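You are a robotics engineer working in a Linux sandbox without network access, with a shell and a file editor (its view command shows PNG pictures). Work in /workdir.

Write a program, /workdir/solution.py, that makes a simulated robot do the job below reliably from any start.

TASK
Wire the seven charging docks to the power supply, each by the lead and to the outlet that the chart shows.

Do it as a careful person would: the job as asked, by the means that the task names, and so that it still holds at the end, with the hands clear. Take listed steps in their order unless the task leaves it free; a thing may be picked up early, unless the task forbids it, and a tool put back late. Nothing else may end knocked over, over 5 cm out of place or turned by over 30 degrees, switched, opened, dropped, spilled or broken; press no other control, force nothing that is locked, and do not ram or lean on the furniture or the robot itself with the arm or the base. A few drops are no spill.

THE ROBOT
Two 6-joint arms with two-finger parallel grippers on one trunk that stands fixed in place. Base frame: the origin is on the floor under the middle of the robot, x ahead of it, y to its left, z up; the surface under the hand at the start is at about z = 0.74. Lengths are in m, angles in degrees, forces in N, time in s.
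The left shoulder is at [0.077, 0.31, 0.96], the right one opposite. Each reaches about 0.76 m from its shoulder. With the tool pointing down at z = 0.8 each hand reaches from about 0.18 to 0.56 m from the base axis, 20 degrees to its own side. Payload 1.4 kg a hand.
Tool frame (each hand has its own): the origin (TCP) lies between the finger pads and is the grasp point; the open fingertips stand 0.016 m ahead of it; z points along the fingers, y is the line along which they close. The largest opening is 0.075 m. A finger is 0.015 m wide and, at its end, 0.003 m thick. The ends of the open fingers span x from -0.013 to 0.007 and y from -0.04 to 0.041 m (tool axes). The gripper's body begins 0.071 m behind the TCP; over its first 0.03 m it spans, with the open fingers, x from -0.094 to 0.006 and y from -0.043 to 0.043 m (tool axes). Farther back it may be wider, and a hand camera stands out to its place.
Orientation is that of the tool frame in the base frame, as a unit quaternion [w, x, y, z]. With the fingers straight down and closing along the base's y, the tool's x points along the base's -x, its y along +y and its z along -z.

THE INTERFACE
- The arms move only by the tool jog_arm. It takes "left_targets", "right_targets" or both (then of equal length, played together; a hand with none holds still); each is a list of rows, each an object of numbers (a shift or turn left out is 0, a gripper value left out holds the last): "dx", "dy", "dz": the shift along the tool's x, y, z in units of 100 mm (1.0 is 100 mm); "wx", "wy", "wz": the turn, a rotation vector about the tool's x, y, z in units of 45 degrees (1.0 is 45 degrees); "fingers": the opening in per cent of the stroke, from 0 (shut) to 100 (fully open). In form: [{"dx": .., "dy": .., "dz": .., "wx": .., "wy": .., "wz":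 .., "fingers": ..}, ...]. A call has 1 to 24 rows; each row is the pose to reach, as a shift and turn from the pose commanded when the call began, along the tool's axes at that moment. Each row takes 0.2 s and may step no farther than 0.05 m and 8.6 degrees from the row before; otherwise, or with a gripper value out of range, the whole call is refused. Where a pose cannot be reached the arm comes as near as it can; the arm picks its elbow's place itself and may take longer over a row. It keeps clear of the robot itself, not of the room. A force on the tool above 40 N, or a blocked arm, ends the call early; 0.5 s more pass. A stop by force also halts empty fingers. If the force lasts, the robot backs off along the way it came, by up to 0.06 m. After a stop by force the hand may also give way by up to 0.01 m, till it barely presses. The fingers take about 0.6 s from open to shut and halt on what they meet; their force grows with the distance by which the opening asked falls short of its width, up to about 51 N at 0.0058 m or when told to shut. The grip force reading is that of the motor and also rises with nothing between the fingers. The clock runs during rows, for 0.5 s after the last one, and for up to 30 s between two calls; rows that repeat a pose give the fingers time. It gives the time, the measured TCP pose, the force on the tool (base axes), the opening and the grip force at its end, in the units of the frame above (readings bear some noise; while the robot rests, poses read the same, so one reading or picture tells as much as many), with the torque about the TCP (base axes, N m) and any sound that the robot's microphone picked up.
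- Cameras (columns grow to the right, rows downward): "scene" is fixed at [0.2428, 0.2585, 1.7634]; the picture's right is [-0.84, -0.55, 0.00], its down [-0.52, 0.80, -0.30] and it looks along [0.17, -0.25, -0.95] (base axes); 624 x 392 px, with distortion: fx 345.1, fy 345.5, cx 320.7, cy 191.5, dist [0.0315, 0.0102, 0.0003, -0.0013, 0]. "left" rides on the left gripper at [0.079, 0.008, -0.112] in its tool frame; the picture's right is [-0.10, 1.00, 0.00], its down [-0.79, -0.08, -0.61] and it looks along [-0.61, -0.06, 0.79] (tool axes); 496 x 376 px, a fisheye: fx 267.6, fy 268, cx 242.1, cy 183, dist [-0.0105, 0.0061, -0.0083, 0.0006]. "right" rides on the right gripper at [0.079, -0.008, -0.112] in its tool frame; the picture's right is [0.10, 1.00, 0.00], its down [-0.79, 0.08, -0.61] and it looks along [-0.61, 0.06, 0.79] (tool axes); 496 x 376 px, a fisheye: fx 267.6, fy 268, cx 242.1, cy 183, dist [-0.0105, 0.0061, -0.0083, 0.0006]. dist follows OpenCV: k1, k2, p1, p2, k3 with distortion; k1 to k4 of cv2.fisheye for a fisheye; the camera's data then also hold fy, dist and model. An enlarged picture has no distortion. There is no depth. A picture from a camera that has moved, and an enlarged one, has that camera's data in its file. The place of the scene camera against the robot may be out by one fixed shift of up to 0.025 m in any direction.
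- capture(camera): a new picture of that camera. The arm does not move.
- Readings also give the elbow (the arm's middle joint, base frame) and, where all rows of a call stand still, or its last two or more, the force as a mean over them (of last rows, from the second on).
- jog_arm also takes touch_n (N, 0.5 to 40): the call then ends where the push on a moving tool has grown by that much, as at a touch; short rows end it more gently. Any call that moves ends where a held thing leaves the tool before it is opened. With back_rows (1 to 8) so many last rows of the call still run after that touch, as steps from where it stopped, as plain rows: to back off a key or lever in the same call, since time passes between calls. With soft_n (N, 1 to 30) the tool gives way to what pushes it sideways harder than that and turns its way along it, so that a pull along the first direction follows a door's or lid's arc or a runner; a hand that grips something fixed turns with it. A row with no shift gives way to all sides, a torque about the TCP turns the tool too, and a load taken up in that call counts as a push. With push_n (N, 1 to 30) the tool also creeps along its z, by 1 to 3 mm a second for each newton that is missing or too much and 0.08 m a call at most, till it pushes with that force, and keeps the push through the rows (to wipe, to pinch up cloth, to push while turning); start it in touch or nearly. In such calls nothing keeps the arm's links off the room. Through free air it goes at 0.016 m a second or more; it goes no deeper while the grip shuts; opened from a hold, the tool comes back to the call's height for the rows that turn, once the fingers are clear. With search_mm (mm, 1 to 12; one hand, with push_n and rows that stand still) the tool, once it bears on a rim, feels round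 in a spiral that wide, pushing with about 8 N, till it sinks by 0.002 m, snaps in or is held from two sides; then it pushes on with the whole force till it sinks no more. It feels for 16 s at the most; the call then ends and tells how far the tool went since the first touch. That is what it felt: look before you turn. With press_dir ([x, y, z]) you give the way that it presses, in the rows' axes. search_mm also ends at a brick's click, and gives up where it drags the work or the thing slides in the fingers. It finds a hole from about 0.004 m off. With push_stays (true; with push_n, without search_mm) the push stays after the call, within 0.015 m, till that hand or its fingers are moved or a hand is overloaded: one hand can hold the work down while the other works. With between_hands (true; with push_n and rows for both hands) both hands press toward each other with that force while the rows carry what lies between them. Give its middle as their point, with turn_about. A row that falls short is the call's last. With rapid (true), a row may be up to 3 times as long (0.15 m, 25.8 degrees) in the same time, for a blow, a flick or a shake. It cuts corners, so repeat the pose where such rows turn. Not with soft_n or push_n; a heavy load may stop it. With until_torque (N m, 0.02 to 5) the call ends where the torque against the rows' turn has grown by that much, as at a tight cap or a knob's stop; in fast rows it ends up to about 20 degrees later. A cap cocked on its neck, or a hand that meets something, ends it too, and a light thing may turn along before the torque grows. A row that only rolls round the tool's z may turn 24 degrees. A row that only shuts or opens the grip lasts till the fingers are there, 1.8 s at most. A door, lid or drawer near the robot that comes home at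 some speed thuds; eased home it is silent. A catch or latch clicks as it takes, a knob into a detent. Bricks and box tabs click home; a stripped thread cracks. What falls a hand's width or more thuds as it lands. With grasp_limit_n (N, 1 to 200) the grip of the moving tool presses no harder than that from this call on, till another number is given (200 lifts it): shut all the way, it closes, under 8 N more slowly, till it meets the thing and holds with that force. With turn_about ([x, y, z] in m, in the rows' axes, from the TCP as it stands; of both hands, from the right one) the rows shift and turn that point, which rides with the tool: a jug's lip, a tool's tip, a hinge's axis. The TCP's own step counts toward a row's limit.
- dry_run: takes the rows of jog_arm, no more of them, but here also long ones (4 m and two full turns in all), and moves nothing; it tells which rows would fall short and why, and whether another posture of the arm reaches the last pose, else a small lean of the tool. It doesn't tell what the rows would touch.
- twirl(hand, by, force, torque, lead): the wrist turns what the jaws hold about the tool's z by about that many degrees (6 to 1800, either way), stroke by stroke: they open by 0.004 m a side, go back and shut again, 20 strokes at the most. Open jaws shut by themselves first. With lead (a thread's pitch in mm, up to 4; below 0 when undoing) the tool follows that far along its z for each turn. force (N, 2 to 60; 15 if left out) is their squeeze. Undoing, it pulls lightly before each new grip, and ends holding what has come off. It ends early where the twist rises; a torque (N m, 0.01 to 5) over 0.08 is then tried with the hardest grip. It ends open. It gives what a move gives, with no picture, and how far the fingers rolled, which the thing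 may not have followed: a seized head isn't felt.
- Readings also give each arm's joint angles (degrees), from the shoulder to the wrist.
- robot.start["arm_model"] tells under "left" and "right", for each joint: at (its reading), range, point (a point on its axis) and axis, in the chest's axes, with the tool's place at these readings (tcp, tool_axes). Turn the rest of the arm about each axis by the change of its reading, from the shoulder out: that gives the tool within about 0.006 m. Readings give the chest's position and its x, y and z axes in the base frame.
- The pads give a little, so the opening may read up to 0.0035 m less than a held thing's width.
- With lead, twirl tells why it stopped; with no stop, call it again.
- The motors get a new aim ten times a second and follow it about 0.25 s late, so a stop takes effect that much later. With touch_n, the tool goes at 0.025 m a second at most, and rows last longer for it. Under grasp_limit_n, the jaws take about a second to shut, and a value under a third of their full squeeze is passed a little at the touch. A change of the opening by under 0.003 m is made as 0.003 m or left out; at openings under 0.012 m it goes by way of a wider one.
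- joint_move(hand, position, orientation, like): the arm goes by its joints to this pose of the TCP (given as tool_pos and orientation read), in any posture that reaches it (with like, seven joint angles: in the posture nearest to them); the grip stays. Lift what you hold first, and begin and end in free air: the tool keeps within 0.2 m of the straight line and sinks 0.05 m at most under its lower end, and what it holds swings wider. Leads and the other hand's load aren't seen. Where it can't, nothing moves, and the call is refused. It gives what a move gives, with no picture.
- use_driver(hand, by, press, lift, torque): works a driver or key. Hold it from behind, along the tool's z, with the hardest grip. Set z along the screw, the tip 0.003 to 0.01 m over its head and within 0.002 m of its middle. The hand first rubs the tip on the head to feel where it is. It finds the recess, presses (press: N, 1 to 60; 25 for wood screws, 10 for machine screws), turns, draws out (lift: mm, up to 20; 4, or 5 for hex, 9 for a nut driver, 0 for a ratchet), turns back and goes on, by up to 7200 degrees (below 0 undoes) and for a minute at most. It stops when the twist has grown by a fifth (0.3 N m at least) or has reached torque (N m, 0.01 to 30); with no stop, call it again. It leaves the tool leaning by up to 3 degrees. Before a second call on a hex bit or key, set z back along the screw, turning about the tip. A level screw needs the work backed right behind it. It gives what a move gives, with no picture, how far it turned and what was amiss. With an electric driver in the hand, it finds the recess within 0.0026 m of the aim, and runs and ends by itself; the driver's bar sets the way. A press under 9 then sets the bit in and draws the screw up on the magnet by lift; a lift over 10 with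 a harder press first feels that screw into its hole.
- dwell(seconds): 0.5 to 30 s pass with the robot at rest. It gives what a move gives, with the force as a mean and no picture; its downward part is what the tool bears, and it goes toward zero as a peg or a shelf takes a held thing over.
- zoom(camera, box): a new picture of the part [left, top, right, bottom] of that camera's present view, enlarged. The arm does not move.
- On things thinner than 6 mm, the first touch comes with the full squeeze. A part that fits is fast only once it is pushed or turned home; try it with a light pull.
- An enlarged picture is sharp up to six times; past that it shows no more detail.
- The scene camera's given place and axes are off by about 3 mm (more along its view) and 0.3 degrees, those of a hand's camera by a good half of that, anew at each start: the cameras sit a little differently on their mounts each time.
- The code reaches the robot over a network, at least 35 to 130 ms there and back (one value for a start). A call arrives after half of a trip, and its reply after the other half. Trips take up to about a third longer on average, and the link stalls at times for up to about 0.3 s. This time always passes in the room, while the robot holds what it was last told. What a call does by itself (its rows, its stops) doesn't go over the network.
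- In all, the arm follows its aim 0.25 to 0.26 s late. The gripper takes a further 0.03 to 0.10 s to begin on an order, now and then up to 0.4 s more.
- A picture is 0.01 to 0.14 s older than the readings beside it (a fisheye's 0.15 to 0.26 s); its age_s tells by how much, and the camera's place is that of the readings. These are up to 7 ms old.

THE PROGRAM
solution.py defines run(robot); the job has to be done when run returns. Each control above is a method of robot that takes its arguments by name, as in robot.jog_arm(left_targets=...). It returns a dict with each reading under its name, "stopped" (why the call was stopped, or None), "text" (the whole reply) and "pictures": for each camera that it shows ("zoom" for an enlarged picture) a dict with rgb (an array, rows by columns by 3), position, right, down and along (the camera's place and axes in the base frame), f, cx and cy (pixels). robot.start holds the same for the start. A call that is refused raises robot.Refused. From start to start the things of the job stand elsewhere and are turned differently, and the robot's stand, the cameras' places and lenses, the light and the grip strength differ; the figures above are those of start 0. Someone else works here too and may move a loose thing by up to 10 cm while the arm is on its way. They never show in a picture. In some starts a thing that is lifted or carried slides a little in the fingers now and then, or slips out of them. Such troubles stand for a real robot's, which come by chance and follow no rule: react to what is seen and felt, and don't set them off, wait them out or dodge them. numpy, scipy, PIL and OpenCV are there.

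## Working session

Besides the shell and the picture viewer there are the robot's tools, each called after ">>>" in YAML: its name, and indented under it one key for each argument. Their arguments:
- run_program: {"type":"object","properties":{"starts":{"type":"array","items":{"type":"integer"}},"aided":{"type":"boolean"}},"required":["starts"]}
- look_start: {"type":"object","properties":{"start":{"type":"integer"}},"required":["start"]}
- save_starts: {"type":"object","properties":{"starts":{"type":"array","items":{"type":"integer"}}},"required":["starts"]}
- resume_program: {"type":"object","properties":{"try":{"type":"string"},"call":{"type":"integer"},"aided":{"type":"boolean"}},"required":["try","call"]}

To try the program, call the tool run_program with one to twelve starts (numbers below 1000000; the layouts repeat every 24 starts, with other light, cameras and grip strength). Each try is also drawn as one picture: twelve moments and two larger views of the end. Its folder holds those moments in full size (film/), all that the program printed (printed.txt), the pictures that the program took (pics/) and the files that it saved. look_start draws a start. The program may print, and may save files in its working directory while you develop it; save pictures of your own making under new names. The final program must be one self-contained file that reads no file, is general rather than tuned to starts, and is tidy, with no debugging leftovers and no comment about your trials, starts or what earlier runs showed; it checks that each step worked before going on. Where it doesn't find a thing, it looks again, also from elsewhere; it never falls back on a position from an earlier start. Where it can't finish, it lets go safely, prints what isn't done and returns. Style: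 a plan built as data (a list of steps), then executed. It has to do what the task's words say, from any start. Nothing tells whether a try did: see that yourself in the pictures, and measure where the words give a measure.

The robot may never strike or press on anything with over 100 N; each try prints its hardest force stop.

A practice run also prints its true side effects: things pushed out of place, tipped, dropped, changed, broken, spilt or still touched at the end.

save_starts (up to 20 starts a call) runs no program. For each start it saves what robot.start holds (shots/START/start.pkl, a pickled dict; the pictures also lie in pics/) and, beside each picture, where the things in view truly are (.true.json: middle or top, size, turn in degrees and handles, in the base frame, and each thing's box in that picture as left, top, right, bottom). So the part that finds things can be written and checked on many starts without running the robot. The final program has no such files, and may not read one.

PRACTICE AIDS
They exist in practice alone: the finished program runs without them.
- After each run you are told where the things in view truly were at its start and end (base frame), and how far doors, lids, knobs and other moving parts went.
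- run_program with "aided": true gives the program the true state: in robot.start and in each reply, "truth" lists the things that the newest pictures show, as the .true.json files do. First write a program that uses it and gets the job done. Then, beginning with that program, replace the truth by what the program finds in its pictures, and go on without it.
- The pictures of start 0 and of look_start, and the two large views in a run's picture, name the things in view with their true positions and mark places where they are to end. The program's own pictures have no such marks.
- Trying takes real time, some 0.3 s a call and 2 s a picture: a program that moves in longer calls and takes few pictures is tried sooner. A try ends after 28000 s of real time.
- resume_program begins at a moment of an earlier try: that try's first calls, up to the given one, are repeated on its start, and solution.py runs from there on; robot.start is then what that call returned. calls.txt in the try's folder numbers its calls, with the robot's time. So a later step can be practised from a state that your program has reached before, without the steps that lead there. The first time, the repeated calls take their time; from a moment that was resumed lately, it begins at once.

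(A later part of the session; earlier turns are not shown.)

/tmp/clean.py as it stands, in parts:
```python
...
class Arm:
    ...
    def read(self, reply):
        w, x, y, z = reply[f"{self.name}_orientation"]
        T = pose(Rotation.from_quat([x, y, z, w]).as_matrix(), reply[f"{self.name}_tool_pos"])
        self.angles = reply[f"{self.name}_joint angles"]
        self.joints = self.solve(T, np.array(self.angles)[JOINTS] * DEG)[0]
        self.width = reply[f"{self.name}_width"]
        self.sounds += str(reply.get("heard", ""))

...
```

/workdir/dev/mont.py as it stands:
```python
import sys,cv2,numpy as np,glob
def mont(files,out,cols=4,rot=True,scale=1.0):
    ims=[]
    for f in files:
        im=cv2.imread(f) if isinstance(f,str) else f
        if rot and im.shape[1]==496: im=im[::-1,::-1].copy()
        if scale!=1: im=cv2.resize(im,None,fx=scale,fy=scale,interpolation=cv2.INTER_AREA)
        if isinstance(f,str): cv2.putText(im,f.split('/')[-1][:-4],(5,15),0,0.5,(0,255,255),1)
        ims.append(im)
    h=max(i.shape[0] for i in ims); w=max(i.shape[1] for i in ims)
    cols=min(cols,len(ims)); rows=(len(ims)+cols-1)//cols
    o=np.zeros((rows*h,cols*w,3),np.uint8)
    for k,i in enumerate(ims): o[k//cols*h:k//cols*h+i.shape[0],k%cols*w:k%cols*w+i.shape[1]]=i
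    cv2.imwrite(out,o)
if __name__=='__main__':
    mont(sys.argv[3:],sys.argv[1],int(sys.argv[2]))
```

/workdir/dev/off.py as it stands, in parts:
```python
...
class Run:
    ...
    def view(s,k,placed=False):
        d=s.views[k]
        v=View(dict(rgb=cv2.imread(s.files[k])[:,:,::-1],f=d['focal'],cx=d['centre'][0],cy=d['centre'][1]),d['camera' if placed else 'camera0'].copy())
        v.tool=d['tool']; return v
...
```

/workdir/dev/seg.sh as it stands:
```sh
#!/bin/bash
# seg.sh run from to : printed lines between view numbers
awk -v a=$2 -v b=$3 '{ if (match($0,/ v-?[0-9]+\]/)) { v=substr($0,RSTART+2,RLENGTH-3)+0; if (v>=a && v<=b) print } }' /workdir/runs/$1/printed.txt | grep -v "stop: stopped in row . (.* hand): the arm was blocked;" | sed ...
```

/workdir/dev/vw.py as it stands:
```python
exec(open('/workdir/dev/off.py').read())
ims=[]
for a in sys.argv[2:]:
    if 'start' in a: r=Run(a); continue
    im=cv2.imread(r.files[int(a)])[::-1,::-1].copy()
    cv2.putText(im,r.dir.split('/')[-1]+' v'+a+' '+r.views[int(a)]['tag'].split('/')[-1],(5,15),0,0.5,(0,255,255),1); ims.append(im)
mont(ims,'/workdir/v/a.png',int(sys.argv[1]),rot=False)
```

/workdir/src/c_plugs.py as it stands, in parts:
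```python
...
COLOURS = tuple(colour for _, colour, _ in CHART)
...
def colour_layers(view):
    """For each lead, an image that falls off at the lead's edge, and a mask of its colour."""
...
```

```bash
cd /workdir; dev/seg.sh 027_start156 64 133 190 | grep -v "haul\|push\|near\|poke"
```

```text
[c262 v64] held (10.4 -0.0 -11.2 h0.1 p2.0) 0.88 heel [-7.74 0.05 -5.43] expected [-8.33 -0. -5.48] w 0.0132
[c262 v64] socket True [0. 0.59 4.55] tip [-17.25 -3.99 -11.74] bias [ 0.04 -0.3 -0.55 -0.25 0.49 0.15] elbow 89
[c275 v65] held (10.4 -0.0 -11.2 h0.1 p1.9) 0.82 heel [-7.75 0.05 -5.42] expected [-8.33 -0. -5.48] w 0.0132
[c275 v65] socket False [0. 0.59 3.15] tip [-8.61 4.68 3.86] bias [ 0.02 -0.16 -0.33 -0.48 0.67 0.02] elbow 88
[c289 v65] ===== connect ('scanner dock',)
[c291 v66] survey right -120 white(-110.7 -121.2 -19.3 h-41.0 p-4.8)
[c293 v67] crossing 0
[c293 v67] TROUBLE no hand can get at the white plug
[c294 v67] ===== wire ('white', 'outlet 4', 'scanner dock')
[c294 v67] ===== connect ('scanner dock',)
[c296 v68] survey right -121 white(-111.6 -118.5 -19.1 h-40.7 p-4.1)
[c298 v69] crossing 0
[c298 v69] TROUBLE no hand can get at the white plug
[c298 v69] ===== wire ('white', 'outlet 4', 'scanner dock')
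[c298 v69] start over outlet 4
[c307 v71] hover (-11.1 1.1 0.9 h0.0 p0.3) 1.00 (-14.2 1.3 3.0 h-0.1 p-1.8) 1.00 (-15.4 1.1 11.1 h-1.2 p1.1) 0.24
[c311 v71] down -0.3 [-1.5 1.23 -0.34]
[c312 v71] grip 0.0132
[c319 v72] held (14.0 0.2 -10.4 h-0.4 p2.8) 0.79 heel [-11.5 -0.28 -5.89] expected [-9.9 0. -6. ] w 0.0132
[c319 v72] draw out 120.0
[c347 v74] held (13.7 0.2 -10.5 h-0.2 p2.7) 0.86 heel [-11.17 -0.23 -5.81] expected [-11.5 -0.28 -5.89] w 0.0136
[c347 v74] socket True [0. 0.68 1.39] tip [-13.32 0.31 -2.03] bias [-0.04 0.06 -0.18 -0.38 0.03 0.01] elbow 82
[c359 v74] ===== connect ('scanner dock',)
[c361 v75] survey left 120
[c363 v76] survey left 120
[c367 v78] survey left 90
[c369 v79] survey left 90
[c373 v81] crossing 0
[c373 v81] choice tug left 0.27 (-60.8 121.6 -18.4 h7.7 p-1.5) 0 place (-104.8 115.0 -22.7 h9.5 p0.0) hold (5.7 0.0 -9.4 h0.0 p27.0)
[c373 v81] tug white (-155.0 130.0 -17.5 h30.0 p0.0)
[c376 v82] cable 0.0 0.54
[c379 v82] down 4.0 [ 1.28 -0.72 3.71]
[c380 v82] grip 0.0016
[c389 v83] survey left 125 white(-159.5 137.7 -19.7 h51.3 p-1.1)
[c391 v84] crossing 0
[c391 v84] choice insert left 0.04 (-156.7 139.2 -17.4 h52.8 p1.1) 1 place (-156.7 139.2 -17.4 h52.8 p1.1) hold (11.0 0.0 -11.0 h0.0 p0.0)
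[c394 v85] hover (-157.1 138.7 -17.2 h52.1 p0.3) 0.91 (-160.1 134.8 -13.1 h51.9 p0.7) 0.46 (-161.4 132.8 -6.4 h51.4 p1.7) 0.36 (-157.4 138.3 -16.8 h52.1 p-0.2) 0.93
[c396 v85] down 0.8 [-0.13 -0.83 0.83]
[c397 v85] grip 0.0136
[c399 v86] held (11.2 0.2 -11.3 h-0.4 p1.1) 0.69 heel [-8.54 -0.28 -5.35] expected [-8.83 0. -5.32] w 0.0136
[c399 v86] fit True draped False
[c399 v86] swing
[c410 v88] held (11.2 0.2 -11.2 h-0.2 p1.0) 0.91 heel [-8.46 -0.23 -5.52] expected [-8.54 -0.27 -5.35] w 0.0136
[c410 v88] socket True [-0. 0.43 0.65] tip [-10.9 -0.39 -0.14] bias [ 0.09 0.03 -0.13 -0.33 0.31 0.05] elbow 78
[c424 v88] ===== move_back ('purple',)
[c428 v89] survey right -281 purple(-56.1 -254.3 -17.7 h-1.4 p-2.6) purple(-59.3 -300.1 -17.6 h-1.5 p-1.0)
[c430 v90] crossing 0
[c430 v90] crossing 0
[c430 v90] choice move right 0.84 (-61.3 -300.4 -17.9 h-3.0 p2.7) 2 place (-61.3 -300.4 -17.9 h-3.0 p2.7) hold (11.0 0.0 -14.5 h0.0 p0.0)
[c433 v91] hover (-59.4 -300.0 -17.4 h-3.2 p2.5) 0.22 (-65.4 -298.9 -12.1 h-2.7 p3.6) 0.28 (-69.4 -298.7 -6.4 h-0.6 p3.0) 0.25
[c433 v91] TROUBLE the purple plug is no longer where it was
[c434 v91] ===== move_back ('purple',)
[c436 v92] survey right -277 purple(-66.6 -300.2 -17.4 h-4.0 p1.3) purple(-61.4 -254.5 -17.8 h-1.6 p-3.3)
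[c438 v93] crossing 0
[c438 v93] crossing 0
[c438 v93] choice move right 0.84 (-55.5 -254.1 -18.1 h-3.1 p-0.1) 2 place (-55.5 -254.1 -18.1 h-3.1 p-0.1) hold (11.0 0.0 -14.5 h0.0 p0.0)
[c441 v94] hover (-55.5 -254.1 -18.1 h-3.1 p-0.1) 0.00 (-58.7 -254.2 -12.1 h-3.1 p-0.1) 0.00 (-61.9 -254.3 -6.1 h-3.1 p-0.1) 0.00
[c441 v94] TROUBLE the purple plug is no longer where it was
[c442 v94] ===== wire ('orange', 'outlet 6', 'pager dock')
[c442 v94] ===== connect ('outlet 6',)
[c444 v95] survey right -189 orange(-75.2 -164.8 -19.3 h6.6 p-9.6) orange(-70.5 -210.9 -19.2 h4.7 p-9.1)
[c446 v96] crossing 0
[c446 v96] crossing 0
[c446 v96] choice insert right 0.01 (-68.7 -167.1 -20.8 h6.0 p-3.3) 2 place (-68.7 -167.1 -20.8 h6.0 p-3.3) hold (11.0 0.0 -11.0 h0.0 p0.0)
[c449 v97] hover (-66.5 -165.4 -19.3 h5.7 p1.3) 1.00 (-70.4 -166.1 -16.4 h5.9 p-1.6) 0.89 (-77.5 -167.7 -11.3 h6.7 p-5.2) 0.64 (-66.5 -165.4 -19.3 h5.6 p1.6) 1.00
[c457 v97] down 3.1 [1.63 1.39 2.89]
[c458 v97] grip 0.0136
[c460 v98] held (7.5 0.1 -12.9 h0.2 p0.7) 0.81 heel [-4.72 -0.12 -3.86] expected [-5.08 0. -3.29] w 0.0136
[c460 v98] fit True draped False
[c468 v100] held (6.0 0.0 -12.1 h0.0 p0.4) 0.87 heel [-3.28 -0.03 -4.75] expected [-4.72 -0.09 -3.87] w 0.0136
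[c468 v100] socket True [ 0. -0.93 0.02] tip [-12.85 3.39 2.83] bias [-0.04 -0.09 -0.09 -0.18 0.07 0.09] elbow 104
[c480 v100] stop: stopped in row 9 (right hand): the arm was blocked (hand on something outside); the commanded pose is now the measured one
[c484 v100] ===== connect ('pager dock',)
[c486 v101] survey right -211 orange(-72.9 -208.0 -19.3 h-24.2 p-8.6)
[c488 v102] crossing 0
[c488 v102] choice insert right 0.00 (-66.4 -209.1 -20.8 h-29.4 p-2.5) 1 place (-66.4 -209.1 -20.8 h-29.4 p-2.5) hold (11.0 0.0 -11.0 h0.0 p0.0)
[c491 v103] hover (-65.0 -210.5 -19.1 h-29.4 p0.8) 1.00 (-67.8 -209.0 -16.9 h-29.4 p-1.4) 1.00 (-73.4 -206.1 -12.3 h-29.2 p-5.7) 0.54 (-65.4 -210.3 -18.8 h-29.4 p0.7) 1.00
[c495 v103] down 2.2 [-0.66 0.14 2.23]
[c496 v103] grip 0.0136
[c498 v104] held (9.8 0.1 -13.0 h-0.6 p0.7) 0.8 heel [-7.07 -0.13 -3.74] expected [-7.54 0. -3.66] w 0.0136
[c498 v104] fit True draped False
[c506 v106] held (9.1 0.1 -12.6 h-0.3 p0.9) 0.83 heel [-6.36 -0.11 -4.14] expected [-7.08 -0.17 -3.73] w 0.0136
[c506 v106] socket True [-0. -0.31 -0.77] tip [-13.73 0.01 0.43] bias [ 0.17 -0.04 -0.36 0.01 0.31 -0.08] elbow 98
[c519 v106] ===== wire ('purple', 'outlet 5', 'battery dock')
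[c519 v106] ===== connect ('outlet 5',)
[c521 v107] survey right -277 purple(-59.4 -256.5 -17.6 h-2.1 p-0.0) purple(-61.5 -303.1 -17.8 h2.6 p0.2)
[c523 v108] crossing 0
[c523 v108] crossing 0
[c523 v108] choice tug right 0.30 (-57.0 -255.2 -18.7 h-3.8 p-3.4) 2 place (-131.3 -251.5 -22.7 h-0.3 p0.0) hold (5.7 0.0 -9.4 h0.0 p27.0)
[c523 v108] tug purple (-95.0 -210.0 -17.5 h0.0 p0.0)
[c526 v109] cable 0.0 0.67
[c529 v109] down 4.8 [1.64 0.51 4.46]
[c530 v109] grip 0.002
[c539 v110] survey right -257 purple(-77.3 -298.2 -18.0 h-12.4 p-3.6) purple(-96.9 -226.7 -17.9 h-9.8 p-2.8)
[c541 v111] crossing 35
[c541 v111] choice tug right 0.46 (-94.8 -224.8 -18.6 h-15.8 p-0.2) 1 place (-181.8 -210.5 -22.7 h7.2 p0.0) hold (5.7 0.0 -9.4 h0.0 p27.0)
[c541 v111] tug purple (-140.0 -260.0 -17.5 h0.0 p0.0)
[c544 v112] cable -1.0 0.59
[c547 v112] down 4.6 [-0.36 0.73 4.42]
[c548 v112] grip 0.002
[c557 v113] survey right -279 purple(-128.0 -269.4 -17.7 h-8.8 p-0.3) purple(-106.3 -291.9 -17.6 h5.5 p-0.3)
[c559 v114] crossing 0
[c559 v114] crossing 0
[c559 v114] choice insert right 0.52 (-121.7 -266.0 -19.2 h-7.8 p-5.6) 2 place (-121.7 -266.0 -19.2 h-7.8 p-5.6) hold (9.0 0.0 -14.5 h0.0 p0.0)
[c562 v115] hover (-119.9 -268.5 -19.3 h-9.3 p-0.1) 1.00 (-124.9 -268.1 -15.3 h-8.8 p-3.8) 0.78 (-132.1 -266.9 -9.5 h-8.8 p-7.0) 0.62 (-118.5 -268.7 -20.4 h-9.5 p1.9) 1.00
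[c565 v115] down -0.5 [-0.48 0.22 -0.46]
[c566 v115] grip 0.0136
[c568 v116] held (9.1 0.5 -13.7 h0.8 p-0.9) 0.6 heel [-6.3 -0.39 -3.22] expected [-6.35 0. -2.69] w 0.0136
[c568 v116] fit False draped True
[c568 v116] put purple (-155.0 -240.0 -17.5 h0.0 p0.0)
[c577 v117] survey right -266 purple(-132.7 -293.6 -17.7 h8.1 p-0.4) purple(-158.7 -239.1 -18.0 h10.9 p-1.1)
[c579 v118] crossing 0
[c579 v118] crossing 0
[c579 v118] choice insert right 0.75 (-158.4 -236.4 -17.5 h5.8 p1.8) 2 place (-158.4 -236.4 -17.5 h5.8 p1.8) hold (13.9 0.0 -12.7 h0.0 p8.0)
[c582 v119] hover (-157.6 -237.3 -17.3 h6.8 p2.4) 0.43 (-163.2 -237.9 -11.9 h6.4 p1.7) 0.46 (-166.6 -238.1 -5.8 h6.3 p1.9) 0.37 (-152.7 -236.8 -18.9 h6.1 p-3.8) 0.56
[c584 v119] down -0.3 [-0.72 -0.08 -0.29]
[c585 v119] grip 0.0136
[c587 v120] held (12.6 0.3 -12.5 h0.1 p8.9) 0.2 heel [-10.32 -0.33 -2.79] expected [-11.12 0. -3.04] w 0.0136
[c587 v120] TROUBLE the purple plug sits badly in the fingers
[c592 v120] ===== wire ('purple', 'outlet 5', 'battery dock')
[c592 v120] ===== connect ('outlet 5',)
[c594 v121] survey right -266 purple(-133.5 -293.3 -17.6 h9.2 p-0.5) purple(-177.4 -235.1 -18.0 h6.1 p-1.6)
[c596 v122] crossing 0
[c596 v122] crossing 0
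[c596 v122] choice insert right 0.45 (-131.2 -292.8 -17.7 h10.1 p2.1) 2 place (-131.2 -292.8 -17.7 h10.1 p2.1) hold (11.0 0.0 -14.5 h0.0 p0.0)
[c599 v123] hover (-128.7 -291.0 -18.5 h9.1 p-0.2) 0.89 (-137.2 -293.3 -13.5 h9.9 p-2.4) 0.78 (-141.3 -295.3 -6.7 h8.1 p2.4) 0.27 (-126.1 -290.3 -20.2 h8.9 p1.1) 0.88
[c601 v123] down -0.8 [ 0.15 -0.83 -0.77]
[c602 v123] grip 0.0132
[c604 v124] held (11.1 -0.1 -13.5 h-0.0 p0.3) 0.15 heel [-8.33 0.1 -3.35] expected [-8.28 0. -3.42] w 0.0132
[c604 v124] TROUBLE the purple plug sits badly in the fingers
[c609 v124] ===== wire ('purple', 'outlet 5', 'battery dock')
[c609 v124] ===== connect ('outlet 5',)
[c611 v125] survey right -264 purple(-158.2 -294.6 -17.4 h5.3 p0.1) purple(-175.3 -236.4 -17.8 h21.1 p-0.3)
[c613 v126] crossing 0
[c613 v126] crossing 0
[c613 v126] choice insert right 0.41 (-154.2 -296.1 -18.1 h5.3 p-0.3) 2 place (-154.2 -296.1 -18.1 h5.3 p-0.3) hold (11.0 0.0 -14.5 h0.0 p0.0)
[c616 v127] hover (-150.9 -293.9 -18.5 h5.0 p-0.2) 0.88 (-157.9 -295.3 -13.5 h5.7 p-3.6) 0.78 (-165.2 -296.9 -8.2 h5.8 p-5.2) 0.54 (-149.2 -293.5 -19.8 h4.9 p1.2) 0.85
[c619 v127] down 1.1 [ 0.41 -0.02 1.06]
[c620 v127] grip 0.0132
[c622 v128] held (9.8 -0.2 -15.8 h-0.1 p-0.6) 0.23 heel [-6.95 0.13 -1.13] expected [-5.43 0. -0.77] w 0.0132
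[c622 v128] TROUBLE the purple plug sits badly in the fingers
[c627 v128] ===== wire ('purple', 'outlet 5', 'battery dock')
[c627 v128] ===== connect ('outlet 5',)
[c629 v129] survey right -265 purple(-177.9 -236.5 -17.5 h16.5 p-0.6) purple(-163.7 -293.1 -17.9 h-2.3 p-0.3)
[c631 v130] crossing 0
[c631 v130] crossing 0
[c631 v130] choice insert right 0.63 (-162.1 -295.2 -18.8 h2.6 p-5.1) 2 place (-162.1 -295.2 -18.8 h2.6 p-5.1) hold (11.0 0.0 -14.5 h0.0 p0.0)
[c634 v131] hover (-158.8 -293.4 -18.8 h3.0 p-3.9) 0.69 (-166.0 -294.6 -13.2 h3.4 p-5.0) 0.74 (-170.9 -295.7 -7.1 h3.0 p-4.7) 0.52 (-158.9 -293.4 -19.1 h2.6 p-1.0) 0.71
[c637 v131] down -0.0 [ 0.15 0.87 -0.01]
[c638 v131] grip 0.0132
[c640 v132] held (10.6 0.1 -14.4 h-0.1 p0.5) 0.24 heel [-7.82 -0.07 -2.42] expected [-8. 0. -2.55] w 0.0132
[c640 v132] TROUBLE the purple plug sits badly in the fingers
[c645 v132] ===== wire ('purple', 'outlet 5', 'battery dock')
[c645 v132] ===== connect ('outlet 5',)
[c647 v133] survey right -265 purple(-163.9 -293.5 -17.6 h7.6 p0.4) purple(-177.8 -237.2 -17.6 h11.6 p-0.7)
```

```bash
cd /workdir; python3 dev/vw.py 4 027_start156 84 88 89 90 91 94 106 107 118 119 120 124
```

```text
(no output)
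```

View /workdir/v/a.png

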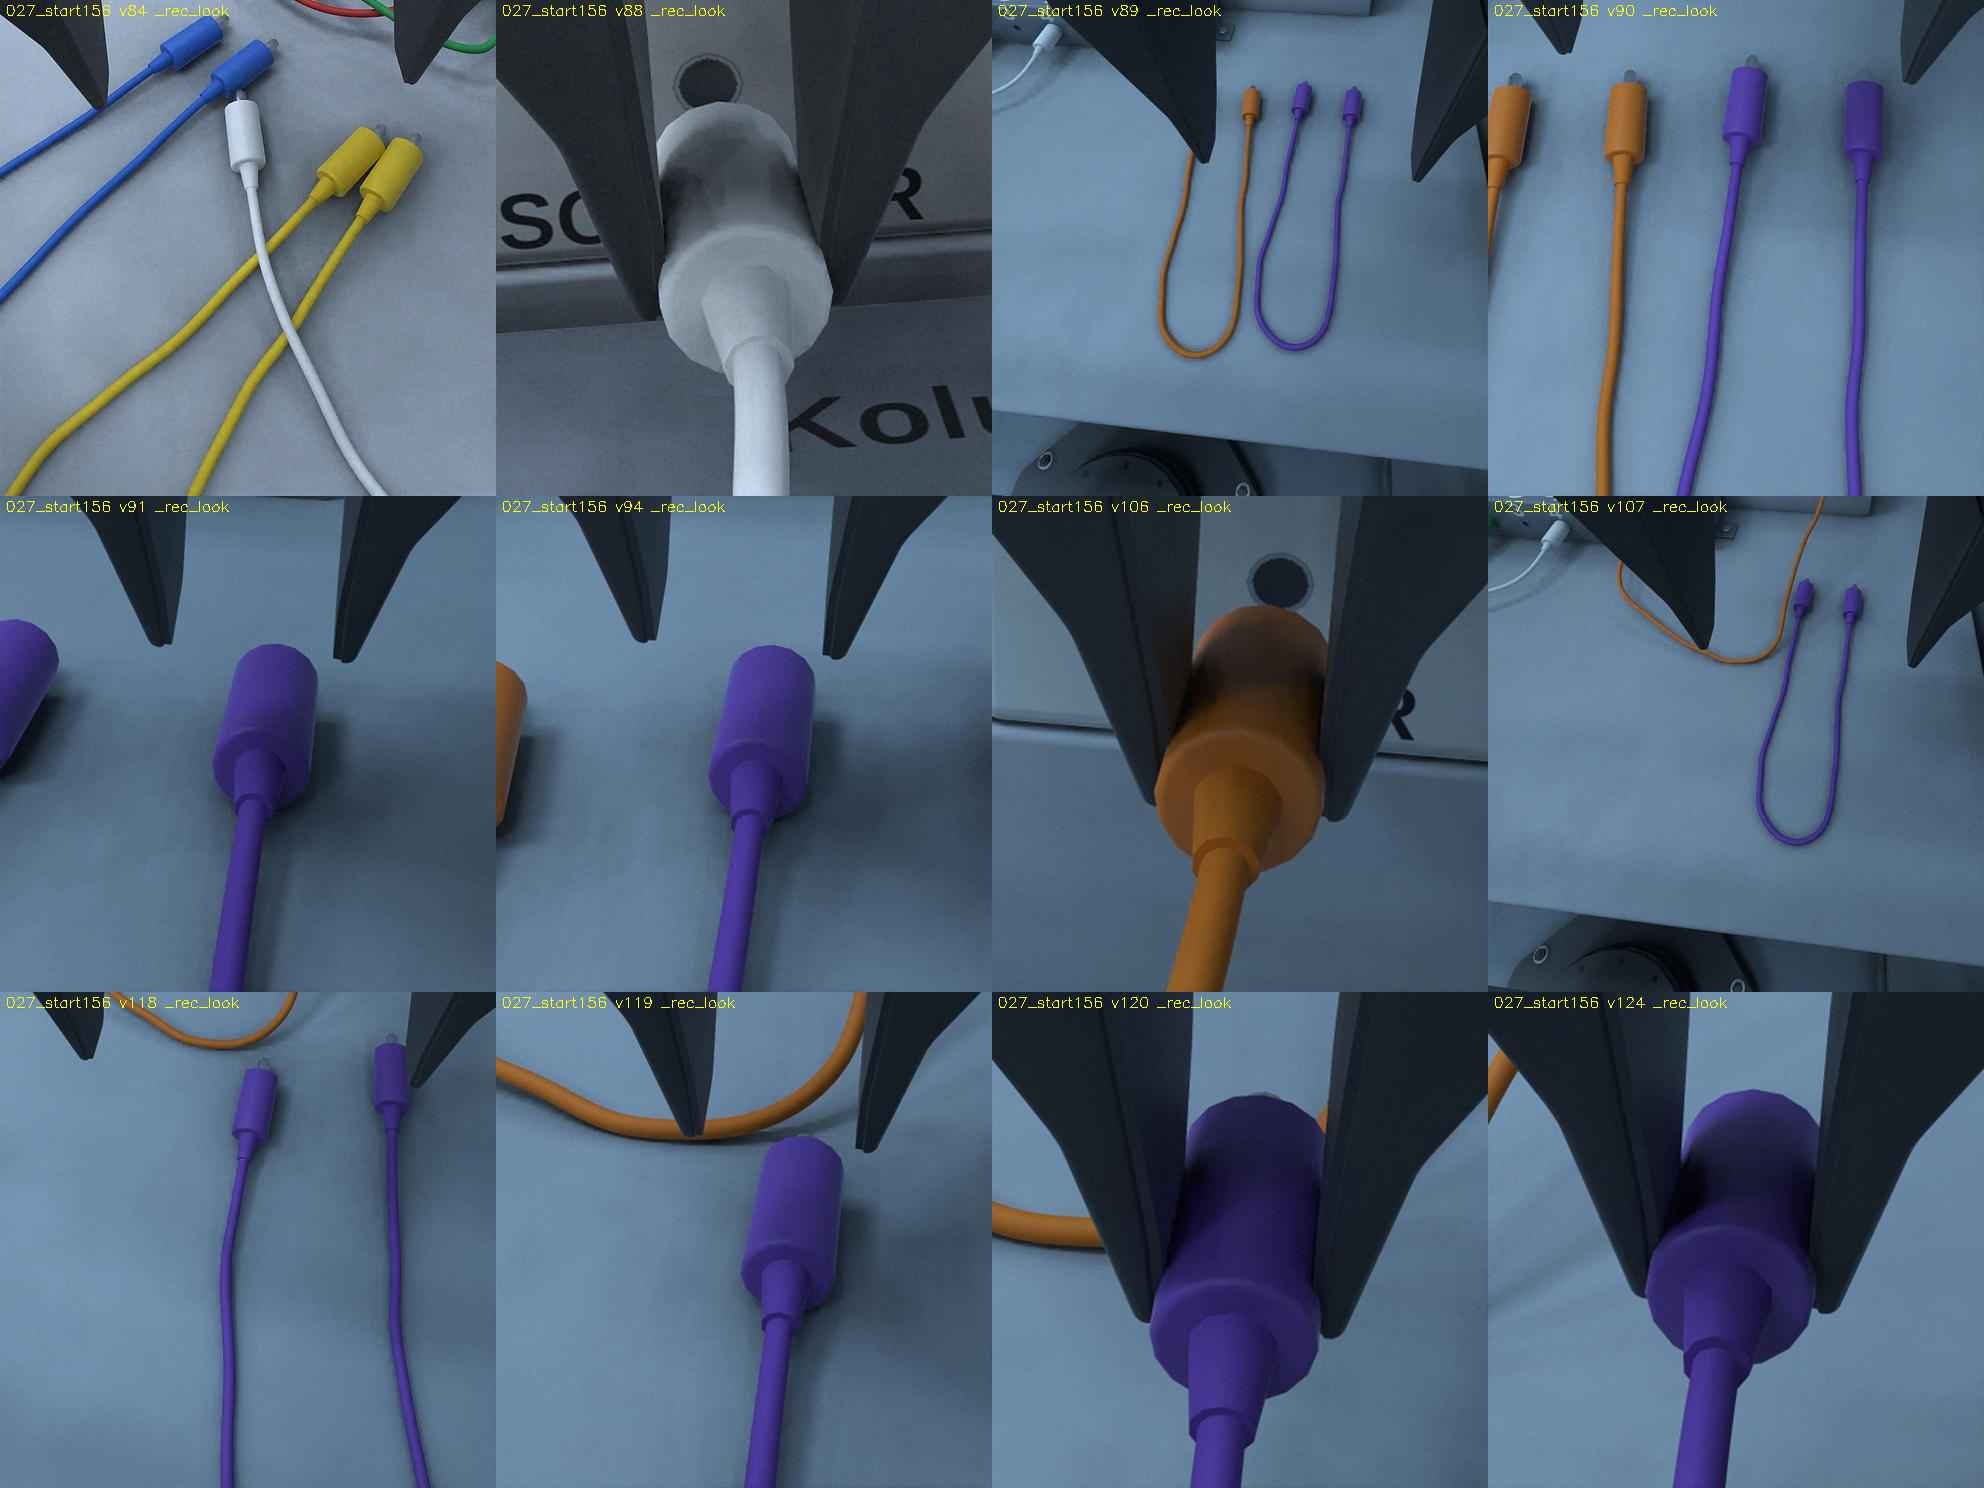

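```bash
cd /workdir; cat > dev/t70.py <<'E'
exec(open('/workdir/dev/off.py').read())
r=Run('027_start156')
for k in (84,88,89,90,91,94,106,107,118,119,120,124,66,67):
    v=r.view(k); rgb=cv2.GaussianBlur(v.rgb,(0,0),0.8); top=rgb.max(axis=2)
    plain=(top-rgb.min(axis=2)<0.3*top)&(top>60)
    print(k,r.views[k]['hand'],plain.sum(),np.median(rgb[plain],axis=0) if plain.sum() else None,np.median(rgb[top>60],axis=0), {c:int(colour_layers(v)[c][1].sum()) for c in COLOURS})
E
python3 dev/t70.py; ls runs | wc -l; ls runs | sed 's/_.*//' | sort | uniq -c | tr '\n' ' '; ls shots | tr '\n' ' '; cat src/b_station.py
```

```text
84 left 208960 [123.9  140.   158.36] [123.8  139.32 156.93] {'red': 687, 'green': 730, 'blue': 9239, 'white': 5115, 'purple': 0, 'orange': 17, 'yellow': 15933}
88 left 164277 [ 76.67  87.22 100.15] [ 76.56  87.1  100.  ] {'red': 0, 'green': 0, 'blue': 0, 'white': 91424, 'purple': 0, 'orange': 0, 'yellow': 0}
89 right 2467 [101.97 108.51 105.96] [ 95.37 122.57 148.99] {'red': 0, 'green': 0, 'blue': 224693, 'white': 342, 'purple': 2551, 'orange': 3115, 'yellow': 0}
90 right 2381 [ 99.36 103.03  99.95] [105.47 133.68 162.95] {'red': 10, 'green': 0, 'blue': 220350, 'white': 155, 'purple': 11863, 'orange': 10841, 'yellow': 0}
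91 right 0 None [ 81.05 104.78 131.38] {'red': 0, 'green': 0, 'blue': 229329, 'white': 0, 'purple': 15882, 'orange': 0, 'yellow': 0}
94 right 659 [79.51 68.14 66.45] [ 88.56 113.53 140.45] {'red': 0, 'green': 0, 'blue': 242549, 'white': 24, 'purple': 0, 'orange': 1931, 'yellow': 419}
106 right 4453 [ 79.18  94.38 107.23] [ 75.14  91.82 110.1 ] {'red': 1, 'green': 0, 'blue': 0, 'white': 77014, 'purple': 0, 'orange': 42812, 'yellow': 0}
107 right 1880 [ 94.97 100.45 106.07] [ 88.56 114.09 138.8 ] {'red': 0, 'green': 112, 'blue': 46198, 'white': 196, 'purple': 2589, 'orange': 1616, 'yellow': 0}
118 right 948 [ 97.27 100.07 102.29] [ 95.12 122.48 149.8 ] {'red': 0, 'green': 0, 'blue': 229849, 'white': 15, 'purple': 10738, 'orange': 1824, 'yellow': 0}
119 right 1787 [104.57 108.88 107.09] [ 93.16 116.39 143.87] {'red': 0, 'green': 0, 'blue': 216636, 'white': 525, 'purple': 16804, 'orange': 8179, 'yellow': 0}
120 right 586 [102.51 104.99  95.47] [ 87.42 112.31 137.52] {'red': 4, 'green': 0, 'blue': 211465, 'white': 181, 'purple': 30060, 'orange': 3254, 'yellow': 0}
124 right 247 [107.11 122.36 125.71] [101.22 130.36 157.65] {'red': 0, 'green': 0, 'blue': 221631, 'white': 30, 'purple': 20178, 'orange': 1085, 'yellow': 0}
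66 right 6270 [102.83 108.55 121.14] [100.82 128.   153.61] {'red': 890, 'green': 549, 'blue': 16482, 'white': 1872, 'purple': 1970, 'orange': 2529, 'yellow': 2847}
67 right 3758 [ 97.06 100.41 111.8 ] [117.64 151.44 181.08] {'red': 0, 'green': 0, 'blue': 1634, 'white': 0, 'purple': 218, 'orange': 5614, 'yellow': 0}
115
      1 003       1 004       1 005       1 006       3 007       1 008       1 009       1 010       1 011       4 012       1 013       8 014       4 015       4 016       4 017       6 018       6 019       6 020      12 021      12 022      12 023       1 025      12 026      12 027 0 1 10 11 12 13 133 139 14 15 16 17 18 19 2 20 21 22 23 3 4 5 56 6 7 8 9 # ------------------------------------------------------------------------ seeing the station

def find_holes(view):
    """The middles of the dark round spots in a picture, in pixels."""
    grey = cv2.GaussianBlur(view.grey, (0, 0), 0.7)
    radii = view.focal * 3 * MM / np.geomspace(0.45, 0.12, 7)
    layers = []
    for radius in radii:
        soft = cv2.GaussianBlur(grey, (0, 0), radius / np.sqrt(2))
        xx, yy, xy = (cv2.Sobel(soft, cv2.CV_32F, *order) for order in ((2, 0), (0, 2), (1, 1)))
        layers.append(radius ** 2 / 16 * (xx + yy - np.sqrt((xx - yy) ** 2 + 4 * xy ** 2)))
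    layers = np.array(layers)
    peaks = (layers == ndimage.maximum_filter(layers, size=(3, 5, 5))) & (layers > 0.04)
    angles = np.linspace(0, 2 * np.pi, 24, endpoint=False)
    fan = np.c_[np.cos(angles), np.sin(angles)][:, None] * np.linspace(0, 1.8, 19)[:, None]
    holes = []
    for layer, row, column in zip(*np.nonzero(peaks)):
        middle, radius = np.array([column, row], float), radii[layer]
        if not view.inside(middle, 1.8 * radius):
            continue
        for _ in range(4):
            profile = sample(grey, middle + radius * fan)
            floor, rim = profile[:, :3].mean(), profile[:, 10:].max(axis=1)
            dark = np.clip(((floor + np.median(rim)) / 2 - profile) / 0.05 + 0.5, 0, 1)
            reach = np.minimum.accumulate(dark, axis=1).sum(axis=1) / 10
            middle = middle + 2 * radius * (reach[:, None] * fan[:, 10]).mean(axis=0)
        waves = np.abs(np.fft.rfft(reach)) / max(reach.sum(), 1e-6)
        if rim.min() - floor > 0.15 and waves[2] < 0.2 and np.linalg.norm(waves[3:]) < 0.04:
            if all(np.hypot(*(other - middle)) > 3 for other in holes):
                holes.append(middle)
    return np.array(holes).reshape(-1, 2)


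def find_socket(view, middle, reach=6 * MM):
    """The pixel of a socket that is expected near a point, even if half hidden; else None."""
    grain = 0.15 * MM
    steps = np.arange(-reach - 4 * MM, reach + 4 * MM, grain)
    face = middle + np.stack(np.broadcast_arrays(0, steps, steps[:, None]), axis=-1)
    patch = cv2.GaussianBlur(sample(view.grey, view.project(face)), (0, 0), 1.5)
    slopes = [cv2.Sobel(patch, cv2.CV_32F, *order) / 8 for order in ((1, 0), (0, 1))]
    size = np.hypot(*slopes)
    count, votes = len(steps), 0
    for angle in np.arange(0, 360, 7.5) * DEG:
        outward = np.array([np.cos(angle), np.sin(angle)])
        radial = np.maximum(slopes[0] * outward[0] + slopes[1] * outward[1], 0)
        vote = (radial / (size + 1e-6)) ** 6 * size / (size + 0.04)
        shift = np.c_[np.eye(2), -outward * 3 * MM / grain]
        votes = votes + cv2.warpAffine(vote.astype(np.float32), shift, (count, count)) / 48
    votes[np.hypot(steps, steps[:, None]) > reach] = 0
    row, column = np.unravel_index(votes.argmax(), votes.shape)
    if votes.max() < 0.3:
        return None
    top = np.maximum(votes[row - 4:row + 5, column - 4:column + 5] - 0.8 * votes.max(), 0)
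    return view.project(np.tensordot(top / top.sum(), face[row - 4:row + 5, column - 4:column + 5]))


def fit_camera(view, points, pixels, prior, slack, noise=0.3):
    """Moves the view's camera till points fall on their pixels, within slack of the prior.

    Returns each point's remaining error in pixels and the information matrix of the fit.
    """
    stiffness = np.diag(1 / np.square(slack))
    for _ in range(8):
        local, axes = view.local(points), view.camera[:3, :3]
        error = pixels - view.project(points)
        slope = np.zeros((len(points), 2, 3))
        slope[:, 0, 0] = slope[:, 1, 1] = 1
        slope[:, :, 2] = -local[:, :2] / local[:, 2:]
        slope = slope @ axes.T * (view.focal / local[:, 2, None, None])
        lever = (points - view.camera[:3, 3])[:, None]
        slope = np.concatenate([-slope, np.cross(slope, lever)], axis=2)
        size = np.linalg.norm(error, axis=1)
        weight = 1 / noise ** 2 / (1 + (size / max(2 * noise, 1.5 * np.median(size))) ** 4)
        seen = np.einsum("n,nij,nik->jk", weight, slope, slope)
        pull = np.einsum("n,nij,ni->j", weight, slope, error)
        pull += stiffness @ difference(prior, view.camera)
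        view.camera = nudged(view.camera, np.linalg.solve(seen + stiffness, pull))
    return np.linalg.norm(pixels - view.project(points), axis=1), seen


def pair_up(view, holes, tolerance):
    """The sockets that a hole lies near in the picture, and those holes."""
    if len(holes) == 0:
        return np.zeros(0, int), holes
    gaps = np.linalg.norm(view.project(HOLES)[:, None] - holes, axis=2)
    near = gaps.min(axis=1) < tolerance
    return np.flatnonzero(near), holes[gaps.argmin(axis=1)[near]]


def follow_station(view):
    """Places a view by the sockets, knowing its place to some millimetres."""
    holes, prior = find_holes(view), view.camera
    slack = np.r_[[2 * MM] * 3, [0.6 * DEG] * 3]
    shifts = (holes - view.project(HOLES)[:, None]).reshape(-1, 2)
    shifts = shifts[np.linalg.norm(shifts, axis=1) < 0.05 * view.focal]
    if len(shifts) < 2:
        return None
    support = np.sum(np.linalg.norm(shifts - shifts[:, None], axis=2) < 0.012 * view.focal, axis=1)
    shift = shifts[np.argmax(support - 25 * np.linalg.norm(shifts, axis=1) / view.focal)]
    which, pixels = pair_up(view, holes - shift, 0.015 * view.focal)
    pixels = pixels + shift
    for tolerance in (0.008, 0.003):
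        fit_camera(view, HOLES[which], pixels, prior, slack)
        which, pixels = pair_up(view, holes, tolerance * view.focal)
        if len(which) < 2:
            return None
    return fit_camera(view, HOLES[which], pixels, prior, slack)


def recognise_station(view):
    """Places a view by the pattern of the sockets, knowing only roughly how it is turned."""
    holes, prior = find_holes(view), view.camera
    slack = np.r_[[1.0] * 3, [5 * DEG] * 3]
    rays = view.rays(holes)
    flat = rays / rays[:, :1]
    options = []
    for a, b in np.ndindex(len(holes), len(holes)):
        step = flat[a] - flat[b]
        if step[1] < 0.1 or step[1] > 0.32 or abs(step[2]) > 0.3 * step[1]:
            continue
        for k in range(6):
            view.camera = pose(prior[:3, :3], HOLES[k] - flat[a] * 40 * MM / step[1])
            which, pixels = [k, k + 1], holes[[a, b]]
            for tolerance in (0.04, 0.02, 0.01, 0.003):
                fit_camera(view, HOLES[which], pixels, prior, slack)
                which, pixels = pair_up(view, holes, tolerance * view.focal)
                if len(which) < 3:
                    break
            else:
                if np.sum(which >= 7) >= 1 and np.sum(which < 7) >= 3:
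                    options.append((len(which), view.camera, which, pixels))
    view.camera = prior
    if not options:
        return None
    count, camera, which, pixels = max(options, key=lambda option: option[0])
    rivals = [n for n, other, _, _ in options if abs(other[1, 3] - camera[1, 3]) > 20 * MM]
    if count < max([6] + [n + 1 for n in rivals]):
        return None
    view.camera = camera
    return fit_camera(view, HOLES[which], pixels, prior, slack)
```

```bash
cd /workdir; nproc; cat > dev/t71.py <<'E'
exec(open('/workdir/dev/off.py').read())
from multiprocessing import Pool
def one(d):
    try: r=Run(d)
    except Exception as e: return []
    out=[]
    for hand in ('left','right'):
        ks=[k for k,v in enumerate(r.views) if v['hand']==hand]
        if not ks: continue
        ch=[];br=[]
        for k in ks:
            im=cv2.imread(r.files[k])[::4,::4,::-1].astype(float); top=im.max(axis=2)
            m=np.median(im[top>60],axis=0) if (top>60).sum()>50 else np.full(3,np.nan)
            ch.append(m/m.mean()); br.append(np.median(im.mean(axis=2)))
        ch=np.array(ch); med=np.nanmedian(ch,axis=0); dev=np.abs(ch-med).max(axis=1)
        out.append((d,hand,med,np.nanmax(dev),ks[int(np.nanargmax(dev))],np.isnan(dev).sum(),np.median(br),np.percentile(br,2),np.percentile(br,98)))
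    return out
ds=[os.path.basename(d) for d in sorted(glob.glob('/workdir/runs/0[12]*')) if os.path.exists(d+'/log.pkl') and int(os.path.basename(d)[:3])>=15]
with Pool(4) as p: R=sum(p.map(one,ds),[])
pickle.dump(R,open('/workdir/dev/casts.pkl','wb'))
R.sort(key=lambda r:-(1-r[2].min()/r[2].max()))
for r in R[:14]: print(r[0],r[1],r[2],'sat %.2f'%(1-r[2].min()/r[2].max()),'dev %.2f v%d nan %d'%r[3:6],'br %d %d %d'%r[6:])
print('dev'); R.sort(key=lambda r:-r[3])
for r in R[:6]: print(r[0],r[1],r[2],'sat %.2f'%(1-r[2].min()/r[2].max()),'dev %.2f v%d nan %d'%r[3:6],'br %d %d %d'%r[6:])
print('bright'); R.sort(key=lambda r:r[6])
for r in R[:5]+R[-5:]: print(r[0],r[1],r[2],'sat %.2f'%(1-r[2].min()/r[2].max()),'dev %.2f v%d nan %d'%r[3:6],'br %d %d %d'%r[6:])
M=np.array([r[2] for r in R]); print(len(R),M.min(0),M.max(0),M.mean(0),M.std(0))
E
python3 dev/t71.py
```

```text
2
027_start156 right [0.78 1.   1.22] sat 0.36 dev 0.16 v160 nan 0 br 108 59 133
018_start27 right [0.87 1.01 1.12] sat 0.22 dev 0.15 v35 nan 0 br 108 62 144
022_start89 right [1.12 0.98 0.89] sat 0.21 dev 0.14 v124 nan 0 br 71 38 100
027_start156 left [0.89 0.99 1.12] sat 0.21 dev 0.24 v285 nan 0 br 118 61 149
021_start52 left [0.88 1.02 1.1 ] sat 0.20 dev 0.15 v43 nan 0 br 106 57 146
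019_start41 left [1.12 0.97 0.9 ] sat 0.20 dev 0.20 v102 nan 0 br 108 62 147
027_start165 right [0.89 1.01 1.1 ] sat 0.19 dev 0.15 v92 nan 0 br 111 59 143
026_start149 right [0.9  0.99 1.11] sat 0.19 dev 0.19 v181 nan 0 br 108 51 139
027_start159 left [0.9  0.99 1.11] sat 0.19 dev 0.21 v127 nan 0 br 103 54 132
018_start28 right [0.9 1.  1.1] sat 0.18 dev 0.16 v35 nan 0 br 109 59 155
026_start166 right [0.9  1.01 1.1 ] sat 0.18 dev 0.18 v160 nan 0 br 105 58 136
021_start49 right [0.92 1.   1.09] sat 0.16 dev 0.17 v129 nan 0 br 126 73 170
026_start147 left [0.92 0.99 1.09] sat 0.16 dev 0.21 v154 nan 0 br 102 54 158
026_start166 left [0.91 1.   1.08] sat 0.15 dev 0.21 v167 nan 0 br 104 57 139
dev
027_start162 right [0.98 1.   1.03] sat 0.05 dev 0.71 v112 nan 0 br 65 33 93
026_start163 right [1.03 1.01 0.97] sat 0.06 dev 0.49 v111 nan 0 br 97 52 133
016_start22 left [0.99 1.   1.01] sat 0.02 dev 0.46 v25 nan 0 br 99 55 136
027_start181 left [0.95 1.   1.05] sat 0.09 dev 0.45 v77 nan 0 br 106 60 138
021_start91 left [1.   1.01 0.98] sat 0.03 dev 0.35 v43 nan 0 br 119 71 152
019_start47 left [0.96 1.01 1.03] sat 0.07 dev 0.31 v40 nan 0 br 107 63 158
bright
027_start162 right [0.98 1.   1.03] sat 0.05 dev 0.71 v112 nan 0 br 65 33 93
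022_start89 right [1.12 0.98 0.89] sat 0.21 dev 0.14 v124 nan 0 br 71 38 100
019_start39 left [0.96 1.   1.03] sat 0.07 dev 0.09 v25 nan 0 br 80 46 109
017_start14 right [0.98 1.01 1.01] sat 0.03 dev 0.15 v36 nan 0 br 80 50 118
020_start68 left [1.03 1.01 0.95] sat 0.07 dev 0.05 v33 nan 0 br 80 55 101
022_start92 right [0.97 0.99 1.04] sat 0.06 dev 0.18 v132 nan 0 br 128 73 171
021_start51 left [0.97 1.02 1.01] sat 0.05 dev 0.26 v35 nan 0 br 129 67 169
022_start92 left [0.96 1.   1.04] sat 0.08 dev 0.15 v53 nan 0 br 137 91 185
025_start139 right [1.01 0.99 1.  ] sat 0.02 dev 0.26 v6 nan 0 br 150 92 181
023_start134 left [0.97 1.01 1.02] sat 0.05 dev 0.18 v86 nan 0 br 156 89 203
182 [0.78 0.97 0.89] [1.12 1.02 1.22] [0.97 1.   1.02] [0.04 0.01 0.04]
```

```bash
cd /workdir; ls runs/027_start156 runs/027_start156/pics | head -20; ls shots/0 shots/0/pics; cat > dev/t72.py <<'E'
exec(open('/workdir/dev/off.py').read())
R=pickle.load(open('/workdir/dev/casts.pkl','rb'))
out=[]
for d,hand,med,*_ in R:
    f=glob.glob(f'/workdir/runs/{d}/pics/000_{hand}.png')
    if not f: continue
    im=cv2.imread(f[0])[:,:,::-1].reshape(-1,3).astype(float)
    m=np.median(im,axis=0); out.append((np.abs(m/m.mean()-med).max(),d,hand,m,m/m.mean()-med))
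out.sort(key=lambda o:-o[0]); print(len(out))
for o in out[:8]: print(o)
E
python3 dev/t72.py
```

```text
runs/027_start156:
calls.txt
film
film.png
log.pkl
pics
printed.txt
solution.py

runs/027_start156/pics:
000_left.json
000_left.png
000_right.json
000_right.png
000_scene.json
000_scene.png
006_zoom.json
006_zoom.png
008_zoom.json
008_zoom.png
shots/0:
pics
start.pkl

shots/0/pics:
000_left.json
000_left.png
000_left.true.json
000_right.json
000_right.png
000_right.true.json
000_scene.json
000_scene.png
000_scene.true.json
180
(np.float64(0.12781586571693282), '026_start158', 'left', array([72., 93., 80.]), array([-0.11,  0.13, -0.02]))
(np.float64(0.125), '027_start162', 'left', array([71., 87., 74.]), array([-0.12,  0.12, -0.01]))
(np.float64(0.12351142902813306), '017_start11', 'left', array([72., 95., 89.]), array([-0.11,  0.12, -0.01]))
(np.float64(0.12344913151364767), '022_start62', 'left', array([ 95., 116., 101.]), array([-0.11,  0.12, -0.02]))
(np.float64(0.12264150943396235), '023_start121', 'left', array([ 98., 119., 101.]), array([-0.11,  0.12, -0.01]))
(np.float64(0.12195121951219523), '021_start54', 'left', array([71., 92., 83.]), array([-0.11,  0.12, -0.01]))
(np.float64(0.12181635694516246), '027_start159', 'left', array([70., 98., 96.]), array([-0.1 ,  0.12, -0.02]))
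(np.float64(0.12043538146269384), '026_start147', 'left', array([ 79., 107., 103.]), array([-0.1 ,  0.12, -0.02]))
```

```bash
cd /workdir; cat > dev/t73.py <<'E'
exec(open('/workdir/dev/off.py').read())
from multiprocessing import Pool
def one(d):
    r=Run(d); out=[]; casts={'left':[],'right':[]}
    for k,v in enumerate(r.views):
        im=cv2.imread(r.files[k])[::3,::3,::-1].astype(float)
        m=np.median(im,axis=(0,1))+1; casts[v['hand']].append(m/m.mean()); cast=np.median(casts[v['hand']],axis=0)
        rgb=im/cast; top=rgb.max(axis=2); plain=(top-rgb.min(axis=2)<0.3*top)&(top>60)
        c=np.median(rgb[plain],axis=0) if plain.sum()>55 else np.ones(3)
        out.append((d,k,v['tag'].split('/')[1],*(c/c.mean()-1),plain.mean()))
    return out
ds=[os.path.basename(d) for d in sorted(glob.glob('/workdir/runs/02[67]*'))]
with Pool(2) as p: R=sum(p.map(one,ds),[])
for tag in sorted({r[2] for r in R}):
    A=np.array([r[3:] for r in R if r[2]==tag])
    print(tag,len(A),'mean',np.round(A.mean(0),3).tolist(),'std',np.round(A.std(0),3).tolist(),'max',np.round(np.abs(A[:,:3]).max(),3))
R.sort(key=lambda r:-np.abs(r[3:6]).max())
for r in R[:10]: print(r[:3],np.array(r[3:]))
E
python3 dev/t73.py
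```

```text
calibrate 384 mean [-0.005, -0.014, 0.018, 0.644] std [0.009, 0.009, 0.013, 0.035] max 0.075
check_hold 997 mean [-0.006, 0.001, 0.006, 0.48] std [0.008, 0.006, 0.008, 0.095] max 0.134
hover 726 mean [-0.004, -0.0, 0.005, 0.695] std [0.007, 0.004, 0.007, 0.131] max 0.038
insert 399 mean [-0.002, 0.001, 0.001, 0.632] std [0.006, 0.003, 0.007, 0.068] max 0.023
inspect 930 mean [-0.003, 0.001, 0.002, 0.889] std [0.004, 0.004, 0.005, 0.05] max 0.023
shortfalls 197 mean [0.001, 0.001, -0.002, 0.768] std [0.005, 0.003, 0.005, 0.04] max 0.015
survey 1472 mean [-0.005, -0.0, 0.005, 0.758] std [0.004, 0.005, 0.005, 0.058] max 0.033
('026_start157', 43, 'check_hold') [-0.12  0.13 -0.01  0.39]
('026_start153', 0, 'calibrate') [ 0.03 -0.07  0.04  0.61]
('027_start160', 0, 'calibrate') [-0.03 -0.04  0.07  0.68]
('027_start150', 0, 'calibrate') [-0.   -0.06  0.06  0.62]
('027_start164', 0, 'calibrate') [-0.02 -0.05  0.06  0.66]
('027_start154', 0, 'calibrate') [-0.01 -0.05  0.06  0.62]
('026_start145', 0, 'calibrate') [-0.01 -0.05  0.06  0.63]
('026_start153', 1, 'calibrate') [ 0.02 -0.06  0.04  0.6 ]
('026_start152', 1, 'calibrate') [-0.02 -0.03  0.05  0.66]
('027_start160', 1, 'calibrate') [-0.02 -0.03  0.05  0.7 ]
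```

```bash
cd /workdir; cp -r src src_old27; python3 - <<'E'
import pickle,numpy as np
R=pickle.load(open('dev/casts.pkl','rb'))
b=np.log([r[6] for r in R]); print(np.exp(b.mean()),b.std(),np.round(np.percentile(np.exp(b),[0,1,5,25,50,75,95,99,100])))
E
grep -n "^\[c[0-9]* v[0-9]*\] survey left.*white" runs/023_start134/printed.txt | head -5;  grep -n "^\[c[0-9]* v[0-9]*\] survey right.*white" runs/025_start139/printed.txt | head -3; grep -n "^\[c[0-9]* v[0-9]*\] survey right" runs/027_start162/printed.txt | head -12
```

```text
102.96540177336033 0.1265521808106915 [ 65.  78.  86.  95. 102. 112. 125. 140. 156.]
6:[c42 v18] survey right -70 green(-76.8 -26.7 -19.3 h-10.3 p-7.5) green(-66.0 18.0 -19.4 h-6.8 p-9.0) white(-63.9 -116.9 -19.1 h-9.9 p-7.4) white(-56.2 -71.5 -18.7 h-9.3 p-6.0)
7:[c44 v19] survey right -230 purple(-137.9 -263.0 -19.7 h32.6 p-5.6) purple(-111.7 -301.3 -19.1 h33.9 p-3.4) orange(29.7 -208.3 -18.9 h28.0 p-7.1) orange(54.2 -247.7 -18.7 h27.6 p-5.9)
164:[c256 v62] survey right -94 white(-60.7 -116.2 -19.2 h-9.8 p-5.7) white(-52.3 -70.9 -19.0 h-8.8 p-6.5)
187:[c288 v68] survey right -116 white(-67.8 -114.2 -19.0 h-24.6 p-5.6)
211:[c324 v74] survey right -282 purple(-135.9 -260.2 -19.5 h34.2 p-5.5) purple(-109.0 -298.4 -19.7 h32.2 p-6.9)
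223:[c343 v78] survey right -275 purple(-135.1 -287.7 -19.7 h27.4 p-6.0) purple(-140.3 -260.7 -19.7 h33.4 p-7.1)
226:[c345 v79] survey right -228 orange(29.7 -206.7 -18.8 h28.4 p-7.2) orange(54.5 -246.0 -18.7 h27.2 p-6.5)
250:[c381 v85] survey right -246 orange(-60.8 -174.4 -19.0 h-7.2 p-6.5)
273:[c413 v91] survey right -274 purple(-138.7 -263.9 -19.4 h27.4 p-6.2) purple(-133.5 -289.6 -19.5 h27.4 p-6.0)
298:[c449 v97] survey right -290 purple(-114.5 -275.6 -19.7 h-64.3 p0.7)
332:[c512 v107] survey right 90 yellow(-206.3 225.3 -19.2 h29.2 p-5.4) yellow(-138.9 89.5 -19.2 h-16.1 p-4.4)
376:[c564 v113] survey right -60 yellow(-164.1 -31.8 -19.6 h33.2 p-6.1)
```

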